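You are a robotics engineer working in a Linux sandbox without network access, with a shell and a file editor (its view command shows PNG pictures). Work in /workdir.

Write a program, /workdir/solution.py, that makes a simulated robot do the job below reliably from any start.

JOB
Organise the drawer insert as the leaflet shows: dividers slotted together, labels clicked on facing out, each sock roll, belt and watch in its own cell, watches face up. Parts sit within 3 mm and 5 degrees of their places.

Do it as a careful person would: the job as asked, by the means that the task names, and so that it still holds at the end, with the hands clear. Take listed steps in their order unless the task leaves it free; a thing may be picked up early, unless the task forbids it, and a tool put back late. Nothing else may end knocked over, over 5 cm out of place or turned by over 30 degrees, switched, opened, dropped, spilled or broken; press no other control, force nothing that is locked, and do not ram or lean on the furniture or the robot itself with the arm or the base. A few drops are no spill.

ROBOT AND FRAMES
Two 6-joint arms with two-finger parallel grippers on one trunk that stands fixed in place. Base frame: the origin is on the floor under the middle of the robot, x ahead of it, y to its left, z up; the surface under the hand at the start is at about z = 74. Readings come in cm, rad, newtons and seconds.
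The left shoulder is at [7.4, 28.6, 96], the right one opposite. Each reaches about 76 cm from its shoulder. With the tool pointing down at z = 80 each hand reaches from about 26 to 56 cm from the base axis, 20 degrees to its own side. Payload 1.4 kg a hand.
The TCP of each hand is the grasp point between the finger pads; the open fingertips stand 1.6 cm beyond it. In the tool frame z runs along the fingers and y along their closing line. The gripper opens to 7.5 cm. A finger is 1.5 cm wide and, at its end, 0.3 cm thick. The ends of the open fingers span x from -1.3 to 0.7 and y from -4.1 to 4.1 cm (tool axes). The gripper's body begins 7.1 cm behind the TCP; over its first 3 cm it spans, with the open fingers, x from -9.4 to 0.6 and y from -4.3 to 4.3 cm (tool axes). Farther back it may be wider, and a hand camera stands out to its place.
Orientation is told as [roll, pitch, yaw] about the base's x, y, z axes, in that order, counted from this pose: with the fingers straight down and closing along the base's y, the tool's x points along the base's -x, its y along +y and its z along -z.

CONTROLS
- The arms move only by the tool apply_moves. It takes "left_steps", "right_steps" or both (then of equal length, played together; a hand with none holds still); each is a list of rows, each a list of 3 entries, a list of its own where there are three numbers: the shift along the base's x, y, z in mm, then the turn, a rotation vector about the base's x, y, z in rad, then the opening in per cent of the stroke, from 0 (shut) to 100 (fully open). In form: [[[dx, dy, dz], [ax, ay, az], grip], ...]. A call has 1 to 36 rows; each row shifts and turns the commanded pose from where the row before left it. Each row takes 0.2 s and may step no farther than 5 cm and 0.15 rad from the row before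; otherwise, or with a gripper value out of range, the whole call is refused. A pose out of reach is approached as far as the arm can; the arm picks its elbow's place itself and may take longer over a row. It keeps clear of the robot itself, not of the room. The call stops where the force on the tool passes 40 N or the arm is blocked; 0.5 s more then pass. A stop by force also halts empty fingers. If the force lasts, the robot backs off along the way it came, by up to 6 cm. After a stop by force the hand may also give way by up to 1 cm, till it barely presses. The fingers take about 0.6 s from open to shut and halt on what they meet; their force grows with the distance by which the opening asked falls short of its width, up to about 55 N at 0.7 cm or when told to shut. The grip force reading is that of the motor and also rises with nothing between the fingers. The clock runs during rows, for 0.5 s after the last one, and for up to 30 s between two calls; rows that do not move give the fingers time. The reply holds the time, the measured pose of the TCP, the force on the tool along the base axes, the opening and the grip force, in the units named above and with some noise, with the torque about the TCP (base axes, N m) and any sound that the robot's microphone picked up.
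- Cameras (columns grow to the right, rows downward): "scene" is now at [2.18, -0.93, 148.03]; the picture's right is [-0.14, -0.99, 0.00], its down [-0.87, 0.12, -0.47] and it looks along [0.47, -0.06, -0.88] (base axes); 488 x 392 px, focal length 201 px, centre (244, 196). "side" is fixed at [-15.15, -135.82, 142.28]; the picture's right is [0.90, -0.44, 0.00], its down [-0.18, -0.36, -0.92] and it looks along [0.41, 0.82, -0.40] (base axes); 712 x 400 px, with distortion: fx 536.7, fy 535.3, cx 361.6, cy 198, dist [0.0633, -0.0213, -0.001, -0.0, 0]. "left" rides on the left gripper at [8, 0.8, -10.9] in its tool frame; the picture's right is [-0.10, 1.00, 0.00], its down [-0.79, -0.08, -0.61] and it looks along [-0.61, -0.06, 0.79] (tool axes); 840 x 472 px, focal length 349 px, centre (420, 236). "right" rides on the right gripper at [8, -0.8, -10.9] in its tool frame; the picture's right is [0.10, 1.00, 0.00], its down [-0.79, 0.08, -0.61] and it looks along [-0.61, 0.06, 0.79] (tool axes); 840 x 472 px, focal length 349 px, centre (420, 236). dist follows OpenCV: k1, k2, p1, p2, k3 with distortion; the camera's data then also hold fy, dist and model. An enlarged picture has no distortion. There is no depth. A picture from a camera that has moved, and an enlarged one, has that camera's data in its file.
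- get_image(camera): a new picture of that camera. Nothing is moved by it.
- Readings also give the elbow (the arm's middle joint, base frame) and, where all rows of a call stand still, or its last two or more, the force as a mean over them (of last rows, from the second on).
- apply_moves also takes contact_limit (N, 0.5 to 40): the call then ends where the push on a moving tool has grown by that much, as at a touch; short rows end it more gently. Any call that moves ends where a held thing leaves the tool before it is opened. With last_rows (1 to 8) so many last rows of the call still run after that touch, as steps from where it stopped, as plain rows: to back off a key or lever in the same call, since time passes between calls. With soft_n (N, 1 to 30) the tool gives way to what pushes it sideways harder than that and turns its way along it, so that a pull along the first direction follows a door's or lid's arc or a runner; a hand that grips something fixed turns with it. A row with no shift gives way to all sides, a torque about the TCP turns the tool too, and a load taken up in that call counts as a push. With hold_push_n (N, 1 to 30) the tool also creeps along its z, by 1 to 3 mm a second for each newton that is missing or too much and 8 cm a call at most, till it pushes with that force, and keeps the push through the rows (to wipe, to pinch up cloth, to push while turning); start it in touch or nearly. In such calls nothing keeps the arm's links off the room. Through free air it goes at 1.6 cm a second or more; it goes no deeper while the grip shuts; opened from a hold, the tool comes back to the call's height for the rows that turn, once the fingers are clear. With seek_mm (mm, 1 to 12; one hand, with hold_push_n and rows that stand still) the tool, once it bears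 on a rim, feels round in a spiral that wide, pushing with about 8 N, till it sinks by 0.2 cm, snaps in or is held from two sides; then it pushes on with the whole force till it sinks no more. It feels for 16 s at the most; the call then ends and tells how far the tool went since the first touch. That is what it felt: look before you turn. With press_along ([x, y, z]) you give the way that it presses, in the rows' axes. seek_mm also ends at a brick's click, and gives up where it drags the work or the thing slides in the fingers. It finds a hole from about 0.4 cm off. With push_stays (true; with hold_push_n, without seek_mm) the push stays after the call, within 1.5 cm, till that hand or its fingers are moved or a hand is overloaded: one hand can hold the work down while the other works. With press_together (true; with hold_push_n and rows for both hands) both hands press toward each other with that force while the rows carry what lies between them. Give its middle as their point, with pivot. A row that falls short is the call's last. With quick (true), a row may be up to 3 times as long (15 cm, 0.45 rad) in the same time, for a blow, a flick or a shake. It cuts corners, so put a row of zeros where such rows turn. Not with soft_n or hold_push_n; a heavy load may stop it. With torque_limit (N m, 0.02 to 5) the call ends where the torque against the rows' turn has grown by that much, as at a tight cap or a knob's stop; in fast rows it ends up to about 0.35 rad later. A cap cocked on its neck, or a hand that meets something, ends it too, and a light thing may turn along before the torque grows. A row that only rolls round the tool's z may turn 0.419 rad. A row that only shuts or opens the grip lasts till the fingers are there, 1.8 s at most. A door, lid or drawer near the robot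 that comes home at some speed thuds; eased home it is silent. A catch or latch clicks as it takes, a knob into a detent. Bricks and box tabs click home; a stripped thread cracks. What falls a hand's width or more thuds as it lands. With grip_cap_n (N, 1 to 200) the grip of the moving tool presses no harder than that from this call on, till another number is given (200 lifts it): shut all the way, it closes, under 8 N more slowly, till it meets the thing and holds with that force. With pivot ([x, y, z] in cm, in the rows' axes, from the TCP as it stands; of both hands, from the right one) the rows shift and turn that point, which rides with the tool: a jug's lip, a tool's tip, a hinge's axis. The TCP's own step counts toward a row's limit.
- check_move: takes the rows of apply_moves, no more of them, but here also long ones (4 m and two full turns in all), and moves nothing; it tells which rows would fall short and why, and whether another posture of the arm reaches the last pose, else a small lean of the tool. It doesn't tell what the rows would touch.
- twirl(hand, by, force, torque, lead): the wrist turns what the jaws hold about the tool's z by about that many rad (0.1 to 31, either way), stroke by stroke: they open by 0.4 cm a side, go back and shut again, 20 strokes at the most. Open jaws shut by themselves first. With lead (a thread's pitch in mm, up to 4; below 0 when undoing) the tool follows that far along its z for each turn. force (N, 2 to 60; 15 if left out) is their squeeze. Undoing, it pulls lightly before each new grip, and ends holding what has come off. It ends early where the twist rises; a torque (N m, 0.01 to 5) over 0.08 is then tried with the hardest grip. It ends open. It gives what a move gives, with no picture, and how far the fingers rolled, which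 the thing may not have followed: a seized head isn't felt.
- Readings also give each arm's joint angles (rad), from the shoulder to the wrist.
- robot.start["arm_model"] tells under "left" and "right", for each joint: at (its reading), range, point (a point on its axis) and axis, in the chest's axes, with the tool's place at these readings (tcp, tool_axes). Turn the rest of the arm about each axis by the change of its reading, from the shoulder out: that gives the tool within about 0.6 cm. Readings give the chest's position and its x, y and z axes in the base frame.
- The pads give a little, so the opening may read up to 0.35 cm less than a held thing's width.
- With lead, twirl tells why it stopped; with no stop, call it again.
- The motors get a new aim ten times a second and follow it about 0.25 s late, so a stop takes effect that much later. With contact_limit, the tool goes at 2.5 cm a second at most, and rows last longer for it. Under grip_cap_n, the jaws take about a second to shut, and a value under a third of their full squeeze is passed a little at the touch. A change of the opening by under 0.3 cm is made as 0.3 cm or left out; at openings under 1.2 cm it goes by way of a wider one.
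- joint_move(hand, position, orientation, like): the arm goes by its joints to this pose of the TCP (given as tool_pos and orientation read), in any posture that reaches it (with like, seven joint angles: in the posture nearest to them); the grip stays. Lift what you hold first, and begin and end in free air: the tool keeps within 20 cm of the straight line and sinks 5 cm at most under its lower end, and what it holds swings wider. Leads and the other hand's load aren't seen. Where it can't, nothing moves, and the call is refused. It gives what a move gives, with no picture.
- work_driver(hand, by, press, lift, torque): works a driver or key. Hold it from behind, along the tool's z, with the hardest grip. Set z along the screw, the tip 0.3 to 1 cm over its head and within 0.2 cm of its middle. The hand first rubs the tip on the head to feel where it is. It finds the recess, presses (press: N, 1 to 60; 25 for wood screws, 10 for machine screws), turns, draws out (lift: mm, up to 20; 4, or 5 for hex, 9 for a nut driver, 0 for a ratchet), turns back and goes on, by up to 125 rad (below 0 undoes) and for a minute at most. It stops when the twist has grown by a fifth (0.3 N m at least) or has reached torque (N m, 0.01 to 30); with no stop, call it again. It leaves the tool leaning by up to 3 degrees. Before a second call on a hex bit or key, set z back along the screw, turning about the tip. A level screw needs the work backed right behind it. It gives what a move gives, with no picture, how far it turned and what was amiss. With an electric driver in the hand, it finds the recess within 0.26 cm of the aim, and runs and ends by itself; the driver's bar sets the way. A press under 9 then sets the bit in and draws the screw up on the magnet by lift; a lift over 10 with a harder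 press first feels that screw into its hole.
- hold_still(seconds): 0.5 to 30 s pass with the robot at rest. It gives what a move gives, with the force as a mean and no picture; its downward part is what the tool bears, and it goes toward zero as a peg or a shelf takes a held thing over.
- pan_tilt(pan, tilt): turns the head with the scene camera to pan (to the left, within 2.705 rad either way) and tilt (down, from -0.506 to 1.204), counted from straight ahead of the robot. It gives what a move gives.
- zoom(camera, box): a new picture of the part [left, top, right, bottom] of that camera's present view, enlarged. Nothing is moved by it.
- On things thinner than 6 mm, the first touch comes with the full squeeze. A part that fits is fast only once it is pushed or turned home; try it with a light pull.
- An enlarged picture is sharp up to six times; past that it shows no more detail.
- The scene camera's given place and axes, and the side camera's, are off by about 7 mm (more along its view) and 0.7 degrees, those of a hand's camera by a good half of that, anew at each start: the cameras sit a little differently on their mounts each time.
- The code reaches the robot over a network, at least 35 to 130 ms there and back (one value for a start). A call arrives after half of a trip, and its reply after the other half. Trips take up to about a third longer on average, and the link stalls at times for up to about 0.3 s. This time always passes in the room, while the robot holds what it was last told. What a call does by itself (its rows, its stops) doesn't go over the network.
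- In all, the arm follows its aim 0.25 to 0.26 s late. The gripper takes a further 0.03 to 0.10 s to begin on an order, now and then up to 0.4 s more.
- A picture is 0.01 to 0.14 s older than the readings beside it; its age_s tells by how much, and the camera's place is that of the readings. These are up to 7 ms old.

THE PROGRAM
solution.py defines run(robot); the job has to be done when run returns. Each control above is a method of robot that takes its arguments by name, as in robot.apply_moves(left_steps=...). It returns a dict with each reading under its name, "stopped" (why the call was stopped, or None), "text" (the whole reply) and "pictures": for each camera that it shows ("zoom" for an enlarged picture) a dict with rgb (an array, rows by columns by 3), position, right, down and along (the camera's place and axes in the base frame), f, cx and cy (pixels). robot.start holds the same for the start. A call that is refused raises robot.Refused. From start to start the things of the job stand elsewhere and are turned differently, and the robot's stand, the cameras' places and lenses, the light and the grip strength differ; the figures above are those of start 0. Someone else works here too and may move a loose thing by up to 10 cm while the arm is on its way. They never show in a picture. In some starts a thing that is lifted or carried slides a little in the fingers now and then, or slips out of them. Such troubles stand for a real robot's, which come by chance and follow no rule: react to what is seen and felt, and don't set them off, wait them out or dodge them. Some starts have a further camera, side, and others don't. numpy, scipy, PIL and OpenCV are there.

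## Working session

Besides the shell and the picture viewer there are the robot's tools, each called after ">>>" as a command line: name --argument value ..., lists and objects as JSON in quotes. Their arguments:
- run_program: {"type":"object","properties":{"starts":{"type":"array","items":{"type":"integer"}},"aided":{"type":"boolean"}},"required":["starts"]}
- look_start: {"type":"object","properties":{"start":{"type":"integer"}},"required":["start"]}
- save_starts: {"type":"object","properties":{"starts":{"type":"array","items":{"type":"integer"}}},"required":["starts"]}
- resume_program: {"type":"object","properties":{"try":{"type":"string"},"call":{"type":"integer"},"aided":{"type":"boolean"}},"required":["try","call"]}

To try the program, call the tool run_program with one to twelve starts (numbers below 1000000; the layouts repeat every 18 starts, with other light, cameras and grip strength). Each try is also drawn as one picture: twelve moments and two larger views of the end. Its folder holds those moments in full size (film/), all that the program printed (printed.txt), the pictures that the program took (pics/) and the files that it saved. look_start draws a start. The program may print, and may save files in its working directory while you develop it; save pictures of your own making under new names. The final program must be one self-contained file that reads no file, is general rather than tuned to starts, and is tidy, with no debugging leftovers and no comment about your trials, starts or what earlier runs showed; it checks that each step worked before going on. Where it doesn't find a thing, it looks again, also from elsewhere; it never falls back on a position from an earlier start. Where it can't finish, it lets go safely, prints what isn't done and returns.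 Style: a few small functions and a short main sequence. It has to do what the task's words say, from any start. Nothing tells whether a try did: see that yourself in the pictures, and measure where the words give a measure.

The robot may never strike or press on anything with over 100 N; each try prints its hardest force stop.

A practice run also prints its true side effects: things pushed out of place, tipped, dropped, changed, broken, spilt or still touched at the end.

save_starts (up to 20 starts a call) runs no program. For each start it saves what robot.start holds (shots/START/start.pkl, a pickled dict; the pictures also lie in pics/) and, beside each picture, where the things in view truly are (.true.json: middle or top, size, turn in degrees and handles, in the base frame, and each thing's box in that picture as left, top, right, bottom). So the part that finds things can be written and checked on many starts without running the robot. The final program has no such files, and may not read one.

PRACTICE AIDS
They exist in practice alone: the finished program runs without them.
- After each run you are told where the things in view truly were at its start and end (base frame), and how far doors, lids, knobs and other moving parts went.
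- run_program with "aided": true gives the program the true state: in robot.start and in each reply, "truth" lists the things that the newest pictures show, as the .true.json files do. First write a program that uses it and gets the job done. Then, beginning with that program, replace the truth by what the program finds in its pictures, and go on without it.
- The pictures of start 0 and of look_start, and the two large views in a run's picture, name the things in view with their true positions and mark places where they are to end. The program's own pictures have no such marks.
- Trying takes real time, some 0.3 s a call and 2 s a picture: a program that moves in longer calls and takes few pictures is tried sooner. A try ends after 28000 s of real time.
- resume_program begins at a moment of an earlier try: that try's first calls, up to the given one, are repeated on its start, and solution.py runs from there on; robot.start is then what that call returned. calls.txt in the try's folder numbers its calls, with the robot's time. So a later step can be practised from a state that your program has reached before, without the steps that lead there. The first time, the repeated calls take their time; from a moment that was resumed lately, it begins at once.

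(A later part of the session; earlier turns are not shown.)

View /workdir/dev/t.png

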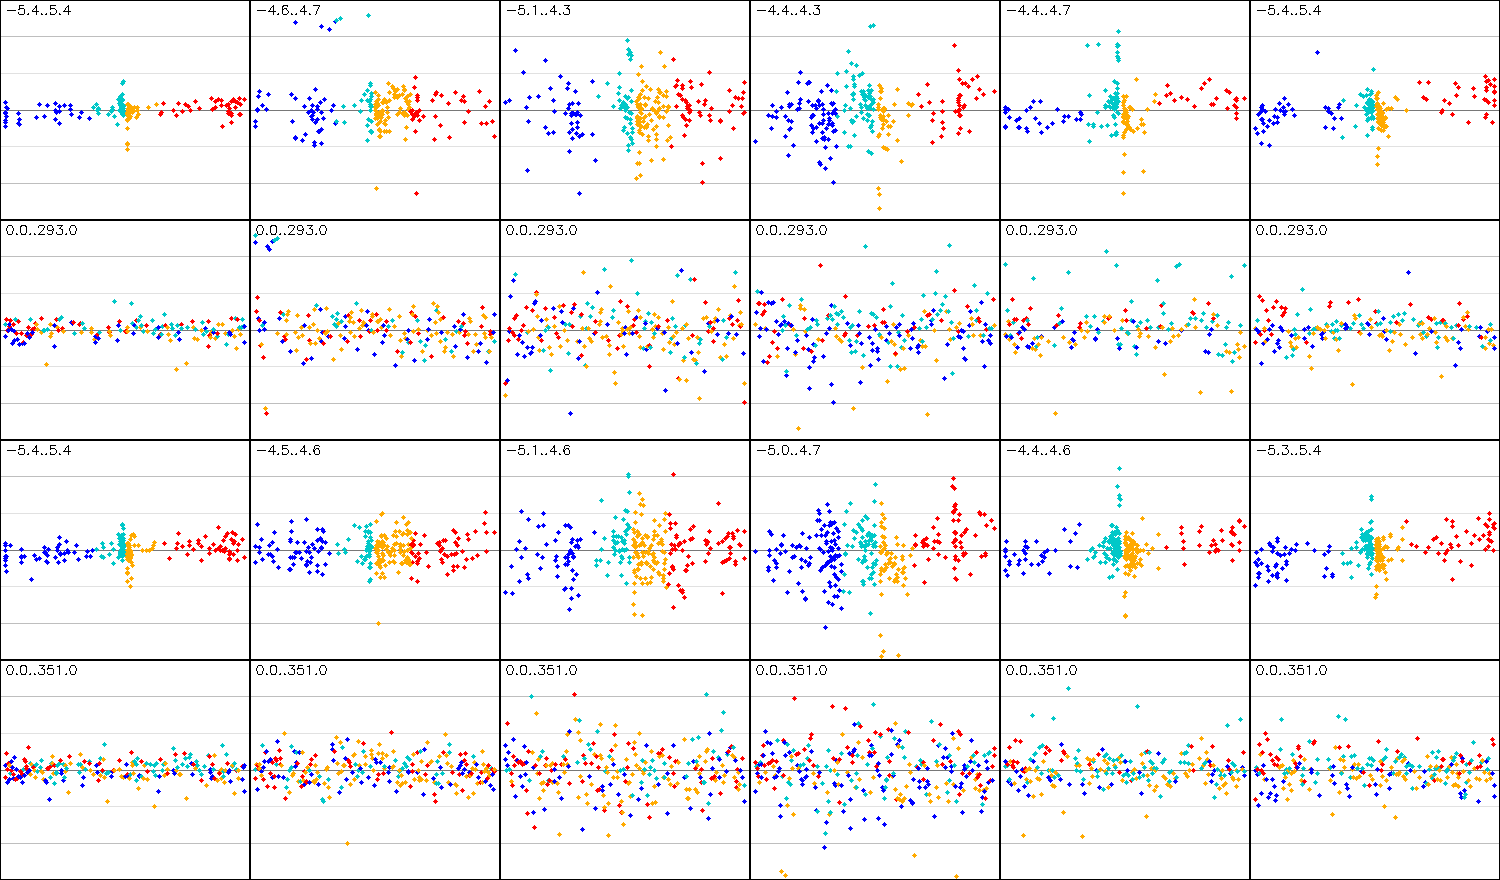

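```bash
cd /workdir && wc -l src/* && cat src/a_head* src/d_arm* src/e_motion*
```

```text
  134 src/a_head.py
  137 src/b_models.py
  196 src/c_vision.py
  293 src/c_vision2.py
  146 src/d_arm.py
  192 src/e_motion.py
  216 src/f_bench.py
  237 src/g_carry.py
   99 src/h_dividers.py
  113 src/i_labels.py
  186 src/j_items.py
   53 src/z_main.py
 2002 total
"""Organises the drawer insert: dividers, labels, socks, belts and watches, as its leaflet shows.

Lengths are in cm. The world frame has its origin in the middle of the insert's underside, x toward
the insert's back wall, y to the left and z up. Things are modelled as unions of convex solids and
found by fitting these models to pictures; the same fits calibrate both arms while they work.
"""
import contextlib
import functools
import itertools
from collections import namedtuple

import cv2
import numpy as np
from scipy.optimize import least_squares, linear_sum_assignment
from scipy.spatial import ConvexHull
from scipy.spatial.transform import Rotation

DEG = np.pi / 180
RNG = np.random.default_rng(0)


class Trouble(Exception):
    """A step did not work out."""


# ---------------------------------------------------------------- geometry

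def rx(a):
    c, s = np.cos(a), np.sin(a)
    return np.array([[1, 0, 0], [0, c, -s], [0, s, c]])


def ry(a):
    c, s = np.cos(a), np.sin(a)
    return np.array([[c, 0, s], [0, 1, 0], [-s, 0, c]])


def rz(a):
    c, s = np.cos(a), np.sin(a)
    return np.array([[c, -s, 0], [s, c, 0], [0, 0, 1]])


def frame(R=np.eye(3), p=(0, 0, 0)):
    T = np.eye(4)
    T[:3, :3], T[:3, 3] = R, p
    return T


def shift(x=0.0, y=0.0, z=0.0):
    return frame(p=(x, y, z))


def inv(T):
    return frame(T[:3, :3].T, -T[:3, :3].T @ T[:3, 3])


def apply(T, points):
    return np.asarray(points, float) @ T[:3, :3].T + T[:3, 3]


def nudge(T, x, centre=None):
    """T shifted by x[:3] and turned by the rotation vector x[3:] about a centre (or its origin)."""
    centre = T[:3, 3] if centre is None else centre
    R = cv2.Rodrigues(np.array(x[3:], float))[0]
    return frame(R @ T[:3, :3], R @ (T[:3, 3] - centre) + centre + x[:3])


def gap(A, B):
    """The shift and the turn that nudge A onto B."""
    return np.r_[B[:3, 3] - A[:3, 3], Rotation.from_matrix(B[:3, :3] @ A[:3, :3].T).as_rotvec()]


def norm(v):
    return np.linalg.norm(v, axis=-1)


def spread(shifts, turns, axes=np.eye(3)):
    """The uncertainty of a pose, from standard deviations (cm, degrees) along the given axes."""
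    return np.kron(np.eye(2), axes) * np.r_[np.ones(3) * shifts, np.ones(3) * turns * DEG]


def box(xs, ys, zs):
    return np.array(list(itertools.product(xs, ys, zs)), float)


def prism(outline, span, axis):
    """The corners of a flat outline drawn out along one axis."""
    return np.vstack([np.insert(np.array(outline, float), axis, s, axis=1) for s in span])


class Shape:
    """A union of convex solids, each given as (corners, rough colour); stickers have no edges to fit."""

    def __init__(self, solids, step=0.4, stickers=()):
        self.solids, points, dirs, sharp = solids + list(stickers), [], [], []
        for corners, _ in solids:
            hull = ConvexHull(corners)
            for i, k in itertools.product(range(hull.nsimplex), range(3)):
                j = hull.neighbors[i, k]
                flatness = hull.equations[i, :3] @ hull.equations[j, :3]
                if i < j and flatness < 0.999:
                    a, b = corners[np.delete(hull.simplices[i], k)]
                    n = int(np.ceil(norm(b - a) / step))
                    points.append(a + np.outer((np.arange(n) + 0.5) / n, b - a))
                    dirs.append(np.tile((b - a) / norm(b - a), (n, 1)))
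                    sharp += [flatness < 0.55] * n
        self.faces = [np.float32(np.unique(ConvexHull(c).equations.round(5) + 0.0, axis=0))
                      for c, _ in self.solids]
        self.points, self.dirs, self.sharp = np.vstack(points), np.vstack(dirs), np.array(sharp)
        self.low = np.array([c.min(0) for c, _ in solids])
        self.high = np.array([c.max(0) for c, _ in solids])
        self.corners = np.vstack([c for c, _ in solids])


class Thing:
    """A shape at a pose in the world."""

    def __init__(self, shape, T=np.eye(4), name=''):
        self.shape, self.T, self.name = shape, T, name

    def middle(self):
        return apply(self.T, (self.shape.low.min(0) + self.shape.high.max(0)) / 2)

    def distance(self, points, cap=2.0):
        """How far each point lies outside this thing (below 0: inside), up to cap."""
        local = apply(inv(self.T), points)
        d = np.full(len(local), cap)
        near = (self.shape.low < local.max(0) + cap) & (self.shape.high > local.min(0) - cap)
        for k in np.flatnonzero(near.all(1)):
            faces = self.shape.faces[k]
            d = np.minimum(d, (faces[:, :3] @ local.T + faces[:, 3:]).max(0))
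        return d


# ---------------------------------------------------------------- the arms

DOWN = np.diag([-1.0, 1, -1])
UPPER_ARM, FOREARM, WRIST, HAND = 26.4, np.array([24.5, 0, 6]), 7.4, np.array([-4.4, 0, -16.63])
JOINT_LOW = np.array([-2.4, -1.2, 0.58, -1.46, -1.45, -1.97])
JOINT_HIGH = np.array([2.4, 1.9, 2.9, 1.46, 1.45, 1.97])
TUCKED = np.array([0.1, 1.7, 1.1])       # shoulder, elbow and wrist that hold the hand high and near
STIFFNESS = np.array([80, 80, 80, 10, 10, 10])


def hand_pose(p, yaw=0.0, pitch=0.0, roll=0.0):
    """A pose of the hand; it points down at first, and a pitch leans it the way it faces."""
    return frame(rz(yaw) @ ry(-pitch) @ rx(roll) @ DOWN, p)


def chain(q):
    """The pose of the hand from the arm's foot, and a point on and the axis of each joint."""
    turned = rz(q[0])
    shoulder = 2 * turned[:, 0]
    elbow = shoulder + UPPER_ARM * (turned @ ry(q[1]))[:, 2]
    wrist = elbow + turned @ ry(q[1] + q[2] - np.pi / 2) @ FOREARM
    pitched = turned @ ry(q[1] + q[2] + q[3] - np.pi)
    knuckle = wrist - WRIST * pitched[:, 2]
    R = pitched @ rx(q[4]) @ rz(q[5])
    return (frame(R @ DOWN, knuckle + R @ HAND),
            np.array([0 * elbow, shoulder, elbow, wrist, knuckle, knuckle]),
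            np.array([turned[:, 2], *[turned[:, 1]] * 3, pitched[:, 0], R[:, 2]]))


def angles_for(T):
    """The joint angles for a pose of the hand from the arm's foot; NaN where it is too far."""
    R = T[:3, :3] @ DOWN
    knuckle = T[:3, 3] - R @ HAND
    turn = np.arctan2(knuckle[1], knuckle[0])
    M = rz(-turn) @ R
    pitch = np.arctan2(M[0, 2], M[2, 2])
    r = np.hypot(*knuckle[:2]) - 2 + WRIST * np.sin(pitch)
    z = knuckle[2] + WRIST * np.cos(pitch)
    length = np.hypot(FOREARM[0], FOREARM[2])
    cos = (r * r + z * z - UPPER_ARM ** 2 - length ** 2) / (2 * UPPER_ARM * length)
    bend = np.arccos(cos) if abs(cos) <= 1 else np.nan
    shoulder = np.arctan2(r, z) - np.arctan2(length * np.sin(bend), UPPER_ARM + length * cos)
    elbow = bend + np.arctan2(FOREARM[2], FOREARM[0])
    return np.array([turn, shoulder, elbow, np.pi + pitch - shoulder - elbow,
                     -np.arcsin(np.clip(M[1, 2], -1, 1)), np.arctan2(M[1, 0], M[1, 1])])


def weight_torques(T, points, axes):
    """About what each joint bears of the arm's own weight (N m)."""
    middles = np.vstack([(points[:-1] + points[1:]) / 2, apply(T, [-3.5, 0, -9])])
    masses = np.triu(np.tile([0, 1.4, 1.0, 0.4, 0.4, 0.9], (6, 1)))
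    lever = masses @ middles - masses.sum(1)[:, None] * points
    return 0.098 * (lever[:, 0] * axes[:, 1] - lever[:, 1] * axes[:, 0])


USUAL = np.array([0, 0.5, 1.4, np.pi - 1.9, 0, 0])
USUAL_HAND = chain(USUAL)[0]


class Calibration:
    """Learns, picture by picture, where a hand and its camera truly are for the angles read."""
    SIGMA = np.r_[np.array([1, 1, 1, 4, 3, 4]) * DEG,    # zero of each joint
                  [1.0] * 3, [1.5 * DEG] * 3,            # foot of the arm
                  [0.1] * 3, [0.45 * DEG] * 3,           # length of the hand, turn of its camera
                  np.array([0, .1, .1, .5, .5, .5]) * DEG + 1e-6,    # sag under weight
                  [0.12 * DEG] * 6,                      # play, by the way a joint last moved
                  [0.4] * 3, 0.15]                       # trim of the readings, and its limit
    NOISE = spread(0.03, 0.08)

    def __init__(self, foot, mount):
        self.foot, self.mount = foot, mount
        self.x, self.cov, self.sightings = np.zeros(34), np.eye(34), []

    def offset(self, q, play, p):
        """The true angles less those read, which are trimmed to place the hand well in a usual posture."""
        T, points, axes = chain(q)
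        trim = 0.85 * (USUAL_HAND - chain(USUAL + p[:6])[0])[:3, 3] + p[30:33]
        turns = np.linalg.solve(np.c_[np.cross(axes, T[:3, 3] - points), axes].T, np.r_[trim, 0, 0, 0])
        turns /= max(1, abs(turns).max() / 0.13 / np.exp(p[33]))
        return p[:6] + p[18:24] * weight_torques(T, points, axes) + p[24:30] * play + turns

    def hand(self, q, play, x=None):
        p = self.SIGMA * (self.x if x is None else x)
        return nudge(self.foot, p[6:12]) @ chain(q + self.offset(q, play, p))[0] @ shift(*p[12:15])

    def angles(self, T, play=0.0, rounds=4):
        p = self.SIGMA * self.x
        q = true = angles_for(inv(nudge(self.foot, p[6:12])) @ T @ shift(*-p[12:15]))
        for _ in range(0 if np.isnan(true).any() else rounds):
            q = true - self.offset(q, play, p)
        return q

    def camera(self, q, play, x=None):
        x = self.x if x is None else x
        turn = nudge(np.eye(4), np.r_[0, 0, 0, (self.SIGMA * x)[15:18]])
        return self.hand(q, play, x) @ turn @ self.mount

    def rates(self, q, play):
        T = self.camera(q, play)
        return np.array([gap(T, self.camera(q, play, self.x + d)) for d in np.eye(34) / 50]).T * 50

    def doubt(self, rates):
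        return np.linalg.cholesky(rates @ self.cov @ rates.T + 4 * self.NOISE @ self.NOISE.T)

    def learn(self, q, play, rates, camera, info):
        info = np.linalg.solve(np.eye(6) + info @ self.NOISE @ self.NOISE.T, info)
        self.sightings = [s for s in self.sightings if abs(s[0] - q).max() > 0.03][-80:]
        self.sightings.append((q, play, rates, camera, info))
        self.solve()

    def solve(self):
        """Fits the sightings, giving most weight to those near the last one."""
        for stage in range(3):
            total, pull = np.eye(34), -self.x
            for q, play, rates, camera, info in self.sightings:
                miss = gap(self.camera(q, play), camera)
                weight = info / (1 + (miss @ info @ miss / 25 if stage else 0))
                weight /= 1 + (norm(q - self.sightings[-1][0]) / 0.6) ** 2
                total, pull = total + rates.T @ weight @ rates, pull + rates.T @ weight @ miss
            self.cov = np.linalg.inv(total)
            self.x = self.x + self.cov @ pull

    def renew(self):
        """Fits all sightings afresh, about what has been learnt so far."""
        self.sightings = [(q, play, self.rates(q, play), *rest) for q, play, _, *rest in self.sightings]
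        self.solve()


def read_pose(reading, side):
    """The pose of a hand in the robot's base frame, as its motors tell it."""
    R = Rotation.from_euler('xyz', reading[side + '_orientation']).as_matrix()
    return frame(R @ DOWN, reading[side + '_tool_pos'])


FEET = {'left': shift(6, 30, 96), 'right': shift(6, -30, 96)}


def find_mount(pictures, mount, width):
    """Where a hand's camera truly sits on it, from the outline of the fingers in its pictures."""
    pads = View(pictures[0], mount).pixel(box((-1.5, -0.5), (-width / 2, width / 2), (-3, -1)))
    dark = [(sample(p['rgb'], pads).mean() + 20) ** -3 for p in pictures]     # glare on them hides it
    view = View(dict(pictures[0], rgb=np.average([p['rgb'] for p in pictures], 0, dark)), mount)
    *parts, body = hand_parts(np.eye(4), width)
    parts, view.cover = [Thing(BACKDROP)] + parts, [body]
    share, _ = search(view, parts, [], spread(0.5, 0.2), np.zeros(3), 0.9, 8)
    return inv(parts[0].T) @ view.T, share
# ---------------------------------------------------------------- moving an arm

def clearances(parts, obstacles, cap):
    """The least distance of each obstacle from these things, up to cap."""
    points = np.vstack([apply(t.T, t.shape.points) for t in parts])
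    low, high, least = points.min(0) - cap, points.max(0) + cap, np.full(len(obstacles), float(cap))
    for k, obstacle in enumerate(obstacles):
        corners = apply(obstacle.T, obstacle.shape.corners)
        if (corners.min(0) < high).all() and (corners.max(0) > low).all():
            least[k] = obstacle.distance(points, cap).min()
            edges = apply(obstacle.T, obstacle.shape.points)
            edges = edges[((edges > low) & (edges < high)).all(1)]
            if len(edges):
                least[k] = min(least[k], *[t.distance(edges, cap).min() for t in parts])
    return least


def clearance(parts, obstacles, cap=2.0):
    return clearances(parts, obstacles, cap).min()


def raised(hand, height):
    """A hand's pose moved up, square to its closing line."""
    up = np.array([0, 0, 1]) - hand[2, 1] * hand[:3, 1]
    return shift(*up * height / norm(up)) @ hand


def eased(count):
    return (1 - np.cos(np.pi * np.arange(1, count + 1) / count)) / 2


class Arm:
    """Brings a hand to true poses in the world, against the friction in the arm's joints."""

    def __init__(self, robot, side):
        self.robot, self.side = robot, side
        mount = inv(read_pose(robot.start, side)) @ camera_pose(robot.start['pictures'][side])
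        self.calibration = Calibration(FEET[side], mount)
        self.q = self.aim = angles_for(inv(FEET[side]) @ read_pose(robot.start, side))
        self.play, self.bias = np.zeros(6), np.zeros(6)
        self.drag = np.array([0.25, 0.8, 0.45, 0.55, 0.55, 0.4]) * DEG
        self.opening, self.held, self.hold, self.span = 7.5, None, None, 0.0
        self.heard, self.astray = '', False
        self.update(robot.start)

    def update(self, reply):
        q = angles_for(inv(FEET[self.side]) @ read_pose(reply, self.side))
        self.play = np.clip(self.play + (q - self.q) / (0.15 * DEG), -1, 1)
        self.q, self.reply, self.width = q, reply, reply[self.side + '_width']
        self.T = self.calibration.hand(q, self.play)
        if self.held:
            self.held.T = self.T @ self.hold
        if self.width < 0.4 * self.span or 'left the tool' in str(reply.get('stopped')):
            self.held = None

    def parts(self, T=None, width=None):
        """The hand and what it holds, at a pose."""
        T = self.T if T is None else T
        parts = hand_parts(T, self.width if width is None else width) + [Thing(WRIST_PARTS, T)]
        return parts + ([Thing(self.held.shape, T @ self.hold)] if self.held else [])

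    def outline(self):
        """All of the arm that can hide something from another camera."""
        joints = apply(self.calibration.foot, chain(self.q)[1][1:5])
        cube = box(*[(-4.5, 4.5)] * 3)
        links = Shape([(np.vstack([a + cube, b + cube]), BLACK) for a, b in zip(joints, joints[1:])], 50)
        return self.parts()[:4] + [Thing(links)]

    def room(self, T):
        """How far (rad) the joints would be from their limits at a pose; below 0: out of reach."""
        q = self.calibration.angles(T, rounds=1)
        return np.nan_to_num(np.minimum(q - JOINT_LOW, JOINT_HIGH - q).min(), nan=-1.0)

    def send(self, aims, **options):
        """Commands these joint angles, one row each or more where the step is long."""
        rows, poses = [], [chain(aim)[0] for aim in [self.aim] + list(aims)]
        for A, B in zip(poses, poses[1:]):
            step = gap(A, B)
            n = int(max(norm(step[:3]) / 4.5, norm(step[3:]) / 0.14)) + 1
            rows += [[list(step[:3] * 10 / n), list(step[3:] / n), self.opening / 0.075]] * n
        self.aim, held = aims[-1], self.held
        for k in range(0, len(rows), 36):
            self.update(self.robot.apply_moves(**{self.side + '_steps': rows[k:k + 36]}, **options))
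            self.heard += str(self.reply.get('heard', ''))
            faults = [text for key, text in self.reply.items()
                      if text and (key == 'stopped' or 'out of reach' in key)]
            if faults or held is not self.held:
                self.aim, self.astray = self.q + self.bias, True
                raise Trouble(f'the {self.side} arm stopped: {(faults + ["the grip is empty"])[0]}')

    def back_off(self, height=6.0):
        """Lifts the hand from what it may touch; after a stop, it also sets the commanded pose anew."""
        for rise in (height, height / 2):
            if self.room(raised(self.T, rise)) > 0:
                self.slide(raised(self.T, rise), 1.0, not self.astray)
                break
        if self.astray:
            self.aim, self.astray = np.clip(self.q + self.bias, JOINT_LOW, JOINT_HIGH), False
            T = FEET[self.side] @ chain(self.aim)[0]
            angles = Rotation.from_matrix(T[:3, :3] @ DOWN).as_euler('xyz')
            self.update(self.robot.joint_move(hand=self.side, position=list(T[:3, 3]), orientation=list(angles),
                                              like=self.reply[self.side + '_joint angles']))

    def follow(self, path, free=True):
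        """Moves through these joint angles, each aimed beyond by what its friction will take."""
        before, at, lead, way, aims = self.q, self.q, self.aim - self.q, np.zeros(6), []
        for q in path:
            moves = abs(q - at) > 0.07 * DEG
            way, at = np.where(moves, np.sign(q - at), way), np.where(moves, q, at)
            aims.append(at + np.where(way, self.bias + self.drag * way, lead))
        self.send(aims + aims[-1:])
        if free:
            short = np.clip(at - self.q, -0.6 * DEG, 0.6 * DEG) * abs(way)
            stuck = abs(self.q - before) < 0.04 * DEG
            self.bias = self.bias + np.where(stuck, 0.07 * DEG * way, 0.25 * short)
            self.drag = np.maximum(self.drag + 0.08 * short * way, 0.1 * DEG)

    def slide(self, T, step=1.0, free=True):
        """Moves the hand in a straight line."""
        x = gap(self.T, T)
        count = int(1.6 * max(norm(x[:3]), 25 * norm(x[3:])) / step) + 1
        poses = [nudge(self.T, s * x) for s in eased(count)]
        if min(self.room(pose) for pose in poses) < -0.04:
            raise Trouble(f'a pose is out of reach of the {self.side} arm')
        change = self.calibration.angles(T) - self.q
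        play = np.where(abs(change) > 0.3 * DEG, np.sign(change), self.play)
        self.follow([self.calibration.angles(pose, play) for pose in poses], free)

    def settle(self, T, within=0.1, points=np.zeros((1, 3)), tries=8):
        """Slides to a pose and corrects till the given points of the hand are near their places."""
        for _ in range(tries):
            miss = norm(apply(self.T, points) - apply(T, points)).max()
            if miss < within and norm(gap(self.T, T)[3:]) < 10 * DEG * within:
                break
            self.slide(T)

    def descend(self, T, within):
        """Settles at a pose a little lower down, unless the hand catches on something."""
        self.slide(T, 0.7, False)
        if self.T[2, 3] > T[2, 3] + 0.6:
            raise Trouble('the hand has caught on something')
        self.settle(T, within, tries=5)

    def urge(self, T):
        """Aims farther by as much as the hand has stayed short of a pose."""
        short = self.calibration.angles(T, self.play) - self.q
        self.send([self.aim + s * short for s in (0.5, 1, 1)])

    def bear(self, T, force, point):
        """Aims at a pose and so far beyond it that the arm's soft joints push with this force (N)."""
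        q = self.calibration.angles(T)
        hand, points, axes = chain(q)
        X = hand @ inv(T)
        torques = np.cross(axes, apply(X, point) - points) @ X[:3, :3] @ force / 100
        goal = q + self.bias + torques / STIFFNESS + self.drag * np.tanh(torques / STIFFNESS / DEG)
        self.send([self.aim + s * (goal - self.aim) for s in (0.25, 0.5, 0.75, 1, 1)])

    def relax(self):
        """Takes the strain off the joints where they stand."""
        self.bear(self.T, np.zeros(3), self.T[:3, 3])

    def swing(self, goal, obstacles, margin=1.5, tries=2):
        """Moves by the joints to these angles, in an arc high or near enough to clear the obstacles."""
        def room(q):
            return clearances(self.parts(self.calibration.hand(q, 0)), obstacles, margin)

        needed = np.minimum(room(self.q), room(goal))
        needed = np.minimum(needed - 0.15, 0.7 * needed)
        for rise, tuck in ((0, 0), (0.1, 0), (0.2, 0), (0.35, 0), (0.1, 0.4), (0.2, 0.7), (0.5, 0), (0, 1),
                           (0.35, 1)):
            s = eased(int(max(abs(goal - self.q).max(), 2 * rise + tuck) / 0.05) + 3)
            path, arc = self.q + np.outer(s, goal - self.q), 4 * s * (1 - s)
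            path[:, 1:4] += tuck * arc[:, None] * (TUCKED - path[:, 1:4])
            path[:, 1] -= rise * np.sqrt(arc)
            if all((room(q) >= needed).all() for q in path):
                return self.follow(path)
        if tries == 1:
            raise Trouble(f'no free way for the {self.side} arm')
        self.back_off(4)
        self.swing(goal, obstacles, margin / 2, tries - 1)

    def grip(self, opening, rows=3, **options):
        self.opening = float(np.clip(opening, 0, 7.5))
        self.send([self.aim] * rows, **options)

    def take(self, thing):
        self.held, self.hold = thing, inv(self.T) @ thing.T

    def let_go(self, extra=0.9):
        self.held = None
        self.grip(max(self.width, self.span) + extra)
        self.back_off()
```

```bash
cd /workdir && cat src/f_bench* src/g_carry*
```

```text
# ---------------------------------------------------------------- the work place

def copies(things):
    return [Thing(t.shape, t.T) for t in things]


def shifted(view, X):
    """Moves a view, with the hand that it sees, by the transform X."""
    for part in [view] + view.cover:
        part.T = X @ part.T


class Bench:
    """What is known of the work place, and the ways to look at it."""

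    def __init__(self, robot, dividers, labels, items):
        self.robot, self.dividers, self.labels, self.items = robot, dividers, labels, items
        self.left, self.right = self.arms = Arm(robot, 'left'), Arm(robot, 'right')
        self.parts = dividers + labels + items
        self.insert, self.rack = self.kit = [Thing(INSERT), Thing(RACK)]
        self.unseen, self.limits = [UNSEEN], []
        self.head = self.lookout = None

    def things(self, *but):
        """Everything that is known to stand on the table."""
        but += tuple(arm.held for arm in self.arms)
        return [t for t in self.kit + self.parts + self.unseen if t.T is not None and t not in but]

    def scenery(self, *but):
        """What pictures should show: no part whose whereabouts are in doubt."""
        return self.things(*but, *[part for part in self.parts if not part.known]) + self.limits[:1]

    def other(self, arm):
        return self.left if arm is self.right else self.right

    def obstacles(self, arm):
        return self.things() + self.limits + [Thing(GUARD, self.other(arm).T)]

    def fits(self, arm, T, margin):
        """Whether a hand reaches a pose and has room there."""
        return arm.room(T) > 0.06 and clearance(arm.parts(T), self.obstacles(arm), margin) >= margin

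    def travel(self, arm, T, margin=1.5):
        if arm.room(T) < -0.04:
            raise Trouble(f'a pose is out of reach of the {arm.side} arm')
        if arm is self.right:
            self.lookout = None
        arm.swing(arm.calibration.angles(T), self.obstacles(arm), margin)

    def park(self, arm):
        s = 1 if arm is self.left else -1
        goal = angles_for(inv(FEET[arm.side]) @ hand_pose((13, 55 * s, 100), 70 * DEG * s))
        if arm is self.right:
            self.lookout = None
        if abs(goal - arm.q).max() > 0.1:
            arm.swing(goal, self.obstacles(arm) if self.limits else [])

    def make_way(self, arm, watch=False):
        """Takes the other arm aside; the right one can go where its camera watches the insert."""
        if arm is self.right or not watch:
            self.park(self.other(arm))
        elif not self.lookout:
            poses = (hand_pose((x, -37, 25), yaw * DEG, pitch * DEG)
                     for pitch in (42, 28) for yaw in (80, 68, 56) for x in (-4, 2, -8))
            pose = next((T for T in poses if self.right.room(T) > 0.1), None)
            if pose is None:
                return self.park(self.right)
            self.right.grip(0, 1)
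            self.travel(self.right, pose)
            self.lookout = self.look(self.right)

    def picture(self, camera, T):
        """A new view from a camera that is thought to be at this pose, or at a function of its own."""
        picture = self.robot.get_image(camera=camera)['pictures'][camera]
        view = View(picture, T(camera_pose(picture)))
        view.camera, view.picture = camera, picture
        return view

    def enlarged(self, view, point, breadth):
        """A new and sharper view of so many cm around a point of a view whose camera has not moved."""
        half = view.f * breadth / 2 / norm(point - view.T[:3, 3]) * view.size / view.size[0]
        half = np.clip(half, view.size / 12, view.size / 2.2)
        middle = np.clip(view.pixel(np.array(point, float)), half, view.size - half)
        zoom = self.robot.zoom(camera=view.camera, box=np.r_[middle - half, middle + half].tolist())
        zoom = zoom['pictures']['zoom']
        close = View(zoom, view.T @ inv(camera_pose(view.picture)) @ camera_pose(zoom))
        close.cover = view.cover + [t for arm in self.arms if arm.side != view.camera and self.limits
                                    for t in arm.outline()]
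        return close

    def watch(self, point, breadth):
        """Views of a place from the head and, if it is on the lookout, from the right hand."""
        return [self.enlarged(view, point, breadth) for view in (self.head, self.lookout) if view]

    def find_kit(self):
        """Finds the insert and the rack with the head's camera, and from them the arms' feet."""
        for tilt in (1.0, 0.9, 1.1):
            self.robot.pan_tilt(pan=0.05, tilt=tilt)
            view, kit = self.picture('scene', lambda T: shift(-42, 0, -74.8) @ T), copies(self.things(UNSEEN))
            search(view, kit, [], spread([7, 7, 0.7], [0.7, 0.7, 3]), np.zeros(3), 0.7, 8)
            shifted(view, inv(kit[0].T))
            views = [self.enlarged(view, (0, y, 0), 78) for y in (-30, 0, 30)]
            kit = copies(self.things(UNSEEN))
            share = fit(views, kit, [], spread(0.5, 0.5), np.zeros(3))[0]
            log('kit', share)
            if share > 0.62:
                break
        else:
            raise Trouble('the drawer insert was not found')
        shifted(view, inv(kit[0].T))
        told = camera_pose(view.picture)
        base = frame(rz(gap(told, view.T)[5]), view.T[:3, 3]) @ shift(*-told[:3, 3])
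        self.head, self.limits = view, [Thing(PLATFORM, base), Thing(PLATFORM, base @ shift(1.3)), BEYOND]
        for arm in self.arms:
            arm.calibration.foot = base @ FEET[arm.side]
            arm.update(arm.reply)

    def on_insert(self, T):
        return (abs(apply(inv(self.insert.T), T[:3, 3])[:2]) < (13, 16)).all()

    def follow_insert(self):
        """Measures the insert again; if it has been shifted, its places and contents go along."""
        riders = [t for t in self.things(self.rack, UNSEEN) if self.on_insert(t.T)]
        view, others = self.enlarged(self.head, self.insert.middle(), 56), self.scenery(*riders)
        centre, near, far = self.insert.T[:3, 3], copies(riders), copies(riders)
        share = fit([view], near, others, spread([0.15, 0.15, 0], [0, 0, 0.5]), centre)[0]
        if share < 0.5:
            better = search(view, far, others, spread([4, 4, 0], [0, 0, 10]), centre, 0.6)[0]
            share, near = (better, far) if better > share + 0.15 else (share, near)
        X = near[0].T @ inv(self.insert.T)
        log('  insert', round(share, 2), gap(np.eye(4), X)[[0, 1, 5]] * [1, 1, 57]); keep(None, 'insert', view, riders[1:])
        if share > 0.5 and norm(apply(X, INSERT.corners) - INSERT.corners).max() > 0.2:
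            for thing in riders:
                thing.T = X @ thing.T
            for part in self.parts:
                part.place = X @ part.place
            return X
        return np.eye(4)

    def look(self, arm):
        """A view from a hand's camera, placed by the kit; it also refines the arm's calibration."""
        calibration = arm.calibration
        view = self.picture(arm.side, lambda _: calibration.camera(arm.q, arm.play))
        view.cover, eye = hand_parts(view.T @ inv(calibration.mount), arm.width), view.T[:3, 3]
        rates = calibration.rates(arm.q, arm.play)
        doubt = calibration.doubt(rates)
        blur = norm(pixel_rates(view, apply(view.T, [[0, 0, 28]] * 2), np.eye(2), eye) @ doubt).max()
        marks = self.kit + [d for d in self.dividers if d.known and d is not arm.held]
        kit, others = copies(marks), self.scenery(*marks) + self.other(arm).outline() + arm.parts()[4:]
        view.share, info = fit([view], kit, others, 1.5 * doubt, eye) if blur < 4 else (0.0, None)
        if view.share < 0.5:
            far = copies(marks)
            share, far_info = search(view, far, others, doubt * max(1.3, 5 / blur), eye, 0.7)
            if share > max(0.55, view.share + 0.15):
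                view.share, info, kit = share, far_info, far
        if view.share > 0.35:
            shifted(view, self.insert.T @ inv(kit[0].T))
            calibration.learn(arm.q, arm.play, rates, view.T, info)
            arm.update(arm.reply)
        return view

    def calibrate(self, arm):
        """Shows the kit to a hand's camera in varied postures, the first of them well above it."""
        s = 1 if arm is self.left else -1
        stances = [((-2, 4 * s, 20), -25 * s, 15, 0), ((-6, 14 * s, 20), 15 * s, 5, 0),
                   ((0, 2 * s, 15), -70 * s, 25, 0), ((-4, 8 * s, 14), 30 * s, 20, 15 * s),
                   ((2, 22 * s, 14), -40 * s, 0, -10 * s), ((-9, -4 * s, 13), -95 * s, 20, 0),
                   ((0, 0, 13), 0, 30, 0), ((-4, 16 * s, 12), -80 * s, -10, 0),
                   ((6, -6 * s, 13), -35 * s, 20, 0)]
        calibration, pictures = arm.calibration, []
        for p, *turns in stances:
            poses = [hand_pose(p, *np.add(turns, (0, lean, 0)) * DEG) for lean in (0, 10, 20, 30)]
            for T in [T for T in poses if self.fits(arm, T, 3)][:1]:
                self.travel(arm, T, 3)
                pictures.append(self.look(arm).picture)
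                calibration.renew()
        calibration.mount, share = find_mount(pictures, calibration.mount, arm.width)
        log('mount', arm.side, share, calibration.mount[:3, 3], len(calibration.sightings))
        if len(calibration.sightings) < 4 or share < 0.5:
            raise Trouble(f'the {arm.side} arm could not be calibrated')
        calibration.renew()
        arm.update(arm.reply)

    def inspect(self, point, count=1, back=7.5):
        """Views of a point from the nearer hand's camera: a steep one first, then from other sides."""
        point = np.array(point, float)
        arm = min(self.arms, key=lambda a: norm(a.calibration.foot[:3, 3] - point) - 8 * (a is self.left))
        self.make_way(arm, self.lookout and point[1] > -5)
        if arm.opening < 7.5:
            arm.grip(7.5, 1)
        turns = itertools.product(range(-150, 151, 15), (-20, -10, 0, 10, 20, 32, 45), (0, -22, 22, -42, 42))
        poses = [hand_pose(point, *np.multiply(angles, DEG)) @ shift(z=-back) for angles in turns]
        poses = [T for T in poses if arm.room(T) > 0.12]
        eyes = np.array([(T @ arm.calibration.mount)[:3, 3] - point for T in poses]).reshape(-1, 3)
        eyes /= norm(eyes)[:, None]
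        merit = eyes[:, 2] - [0.05 * abs(arm.calibration.angles(T, rounds=0) - arm.q).max() for T in poses]
        apart, views = np.full(len(poses), 0.6), []
        for _ in range(count):
            for k in np.argsort(-merit - 1.5 * apart):
                sight = point + np.outer(np.arange(3.5, back + 10, 0.3), eyes[k])
                if (self.fits(arm, poses[k], 1.5)
                        and all(t.distance(sight).min() > 0.3 for t in self.kit + self.limits)):
                    self.travel(arm, poses[k])
                    views.append(self.look(arm))
                    apart = np.minimum(apart, norm(eyes - eyes[k]))
                    break
        return [self.balance(view) for view in views]

    def balance(self, view, *but):
        return balance(view, self.scenery(UNSEEN, *but))

    def from_above(self, *points):
        """The head's views of these places, with both arms out of its way."""
        for arm in self.arms:
            self.park(arm)
        return [self.balance(self.enlarged(self.head, point, 60)) for point in points]
# ---------------------------------------------------------------- picking up and putting down

Grasp = namedtuple('Grasp', 'T width cost')     # the hand's pose on a part, and the width it holds
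Spot = namedtuple('Spot', 'put rest way cost', defaults=[0.0])   # where a part is let go and rests, and how
LAST_RESORT = 2.0                               # the cost of a grasp that is only taken at need


class Part(Thing):
    """A thing that has to be brought to its place; its kind tells how it is found, held and checked."""
    squeeze, loose = 200, (0.12, 3.0)   # the force of the grip on it; how far it shifts and turns in that
    hover, headroom = 4.5, 6.0          # how far over a spot it is brought, and the arm has to reach
    watched = True                      # whether the right hand's camera is to watch it being fitted

    def __init__(self, name, shape, place, T=None):
        super().__init__(shape, T, name)
        self.place, self.known, self.done = place, T is not None, False
        self.breadth, self.failed = 1.6 * norm(np.ptp(shape.corners, axis=0)), []

    def slack(self, T):
        """How much wider than it the fingers open to take it from a pose."""
        return 1.0

    def stops(self, bench):
        return []

    def refuges(self, bench):
        """Where else it can be laid down when it cannot go back to where it came from."""
        return []

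    def vantage(self, arm, hand):
        """Where the hand takes a last look before it goes to this pose."""
        return raised(hand, 6)


def grasp_at(centre, R, depth, width, cost=0.0):
    """A grasp whose fingertips go this deep past a centre."""
    return Grasp(frame(R, centre) @ shift(0.13, 0, depth - 1.52), width, cost)


def reach_ease(arm, hand, headroom):
    """How easily an arm reaches a pose and the way up from it, up to 1; below 0: not safely."""
    if hand[2, 2] > -0.35 or arm.room(hand) < 0:
        return -9.0
    return min(1.0, (min(arm.room(hand), arm.room(raised(hand, headroom))) - 0.08) / 0.25)


def space_ease(hand, opening, obstacles):
    """How much room a hand has at a pose, up to 1; below 0: too little."""
    *fingers, body = hand_parts(hand, opening)
    return min(1.0, (clearance(fingers, obstacles, 0.3) - 0.09) / 0.06,
               (clearance(hand_parts(raised(hand, 0.4), opening)[:2], obstacles, 0.6) - 0.12) / 0.4,
               clearance([body, Thing(WRIST_PARTS, hand)], obstacles, 1.6) - 0.6)


def shuts_freely(hand, width, obstacles):
    return clearance(hand_parts(hand, width)[:2], obstacles, 0.1) > 0


def strain(hand):
    """A cost for leaning; a high one where that lays the hand's camera flat or one finger over the other."""
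    return 0.5 * np.arccos(-hand[2, 2].clip(-1, 1)) ** 2 + 2 * (hand[2, 0] < -0.75) + 3 * hand[2, 1] ** 2


def plan_move(bench, part):
    """The arm, grasp and spot that begin the shortest series of regrasps to the part's place."""
    obstacles, memory = bench.things(part) + bench.limits, {}
    choices = list(itertools.product(bench.arms, part.grasps()))
    favoured = [(arm, grasp) for arm, grasp in choices if grasp.cost < LAST_RESORT and not any(
        a is arm and abs(g.T - grasp.T).max() < 0.3 for a, g in part.failed)]

    def recall(function, hand, key, *args):
        entry = function, (hand.round(2) + 0.0).tobytes(), key
        if entry not in memory:
            memory[entry] = function(*args)
        return memory[entry]

    def moves(T, level, least):
        """The worth of each way from a pose to the spots of a level, given with their onward worth."""
        for arm, grasp in favoured if least >= 0 else choices:
            for spot, onward in level:
                ends = (T @ grasp.T, grasp.width + part.slack(T)), (spot.put @ grasp.T, grasp.width + 0.4)
                ease = recall(reach_ease, ends[0][0], (arm, 0), arm, ends[0][0], 6)
                if ease <= least:
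                    break
                ease = min(ease, recall(reach_ease, ends[1][0], (arm, 1), arm, ends[1][0], part.headroom))
                for hand, opening in ends:
                    if ease > least:
                        ease = min(ease, recall(space_ease, hand, opening, hand, opening, obstacles))
                if ease > least and recall(shuts_freely, ends[0][0], 0, ends[0][0], grasp.width, obstacles):
                    yield onward + ease - grasp.cost - sum(strain(hand) for hand, _ in ends), arm, grasp, spot

    for least in (0.0, -0.3):
        level, rest = [(goal, -goal.cost) for goal in part.goals(bench)], part.stops(bench)
        while level:
            best = max(moves(part.T, level, least), key=lambda move: move[0], default=None)
            if best:
                return best[1:]
            worth = [[move[0] for move in moves(stop.rest, level, least + 0.1)] for stop in rest]
            level = [(stop, max(w)) for stop, w in zip(rest, worth) if w]
            rest = [stop for stop, w in zip(rest, worth) if not w]
    return None, None, None


def pick_up(bench, arm, part, grasp):
    """Takes a part and lifts it, once it has been seen in its place from right above."""
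    bench.make_way(arm, part.watched)
    arm.grip(grasp.width + part.slack(part.T), 1)
    bench.travel(arm, part.vantage(arm, part.T @ grasp.T))
    part.confirm(bench, arm)
    hand = part.T @ grasp.T
    arm.settle(raised(hand, 2.5), 0.2)
    arm.descend(raised(hand, 1.1), 0.2)
    arm.descend(hand, 0.12)
    if norm(gap(hand, arm.T)[:3]) > 0.5:
        raise Trouble('the fingers do not get down beside it')
    arm.grip(0, 1, grip_cap_n=part.squeeze)
    log('  picked', bench.robot.n, 'width', arm.width, 'of', grasp.width, 'force', arm.reply[arm.side + '_grasp_force'], gap(hand, arm.T)[:3])
    if not 0.5 * grasp.width < arm.width < grasp.width + 0.9:
        raise Trouble('the fingers did not catch it')
    x = gap(inv(grasp.T), inv(arm.T) @ part.T)
    part.T, arm.span = arm.T @ nudge(inv(grasp.T), x * [1, 0, 1, 0, 1, 0]), grasp.width
    arm.take(part)
    arm.back_off()


def measure(part, views, others, near, far, centre):
    """Fits a part to views within the near doubt; or within the far one, where that is clearly better."""
    results = []
    for afar in (0, 1, 1):
        trial = Thing(part.shape, part.T)
        if afar:
            match(views, [trial], others, far, centre)
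        results.append((fit(views, [trial], others, near, centre)[0] - 0.1 * afar, trial.T))
        if results[0][0] > 0.8:
            break
    log('  measure', part.name, *[(round(float(s), 2), gap(part.T, T)[:3], (gap(part.T, T)[3:] / DEG).round(1)) for s, T in results[:1] + sorted(results[1:], key=lambda r: -r[0])[:1]])
    share, part.T = max(results, key=lambda r: r[0])
    for v in views: keep(None, 'measure', v, [part])
    return share


def check_hold(bench, arm):
    """Measures where a held part sits between the fingers, in which it may have slid."""
    part, axes = arm.held, arm.T[:3, :3]
    views = [bench.look(arm)] + bench.watch(part.middle(), part.breadth)
    slide, turn = part.loose
    near = spread([slide, 0.04, slide], [0.2 * turn, turn, 0.2 * turn], axes)
    far = spread([0.5, 0.02, 0.5], [0.1, min(125 / part.breadth, 12), 0.1], axes)
    measure(part, views, bench.scenery(), near, far, arm.T[:3, 3])
    arm.take(part)


def set_down(bench, arm, place):
    """Lowers a part stage by stage, watching that it does not catch on anything, and lets go."""
    hand = place @ inv(arm.hold)
    arm.settle(shift(z=arm.held.hover - 1.5) @ hand, 0.25)
    for height, within in ((2.5, 0.25), (0.5, 0.1), (0, 0.13)):
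        arm.descend(shift(z=height) @ hand, within)
    log('  set down', gap(place, arm.held.T)[:3], gap(place, arm.held.T)[3:] / DEG)
    room = clearance(hand_parts(arm.T, arm.span)[:2], bench.things(), 0.8)
    log('  room', round(room, 2))
    arm.let_go(max(2 * room - 0.2, 0.45))


def deliver(bench, arm, spot, tries=4):
    """Brings the held part to a spot and leaves it there."""
    part = arm.held
    try:
        bench.travel(arm, shift(z=part.hover) @ spot.put @ inv(arm.hold))
        X = bench.follow_insert() if bench.on_insert(spot.put) else np.eye(4)
        if not np.allclose(X, np.eye(4)):
            spot = spot._replace(put=X @ spot.put, rest=X @ spot.rest)
            bench.travel(arm, shift(z=part.hover) @ spot.put @ inv(arm.hold))
        check_hold(bench, arm)
        spot.way(bench, arm, spot.put)
        part.T = spot.rest
    except Trouble as trouble:
        if not arm.held or tries == 1:
            raise
        print(f'{part.name}: {trouble}; trying again')
        arm.back_off(max(1.0, spot.put[2, 3] + part.hover - part.T[2, 3]))
        deliver(bench, arm, spot, tries - 1)


def lay_down(bench, arm, origin):
    """Takes a held part back to where it came from, or else to the nearest refuge within reach."""
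    spots = sorted(arm.held.refuges(bench), key=lambda spot: norm(gap(arm.held.T, spot.put)[3:]))
    hands = [(spot, spot.put @ inv(arm.hold)) for spot in spots]
    spots = [spot for spot, hand in hands if reach_ease(arm, hand, arm.held.headroom) > 0
             and space_ease(hand, arm.width, bench.things() + bench.limits) > 0]
    for spot in [Spot(origin, origin, set_down)] + spots[:2]:
        with contextlib.suppress(Trouble):
            if arm.held:
                arm.back_off(3)
                deliver(bench, arm, spot, 1)


def recover(bench, arm, origin):
    """Frees a hand after a mishap."""
    for step in (lambda: arm.held and lay_down(bench, arm, origin), arm.let_go,
                 lambda: arm.astray and arm.back_off(2)):
        with contextlib.suppress(Trouble):
            step()


def bring(bench, part, mishaps=4):
    """Brings a part to its place, by way of stops where one grasp will not do. Tells if it is there."""
    for _ in range(mishaps + 8):
        arm = None
        try:
            if not part.known:
                part.locate(bench)
                part.known = True
            if part.done or not mishaps:
                break
            origin = part.T
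            arm, grasp, spot = plan_move(bench, part)
            if not arm:
                log('NO PLAN', part.name, part.T)
                break
            log('MOVE', part.name, bench.robot.n, arm.side, grasp.width, 'from', part.T[:3, 3], describe(part.T @ grasp.T), 'to', spot.put[:3, 3], describe(spot.put @ grasp.T), spot.way.__name__, 't', arm.reply['time'])
            pick_up(bench, arm, part, grasp)
            deliver(bench, arm, spot)
            part.review(bench, arm)
        except Trouble as trouble:
            print(f'{part.name}: {trouble}')
            log('TROUBLE', bench.robot.n, part.name, trouble)
            part.known, mishaps = False, mishaps - 1
            part.failed += [(arm, grasp)] if arm else []
            for hand in bench.arms:
                if hand is arm or hand.astray:
                    recover(bench, hand, origin if arm else None)
            if arm:
                part.T = shift(z=min(0, max(origin[2, 3], 2.4) - part.middle()[2])) @ part.T
            if mishaps < 0:
                break
    return part.done
```

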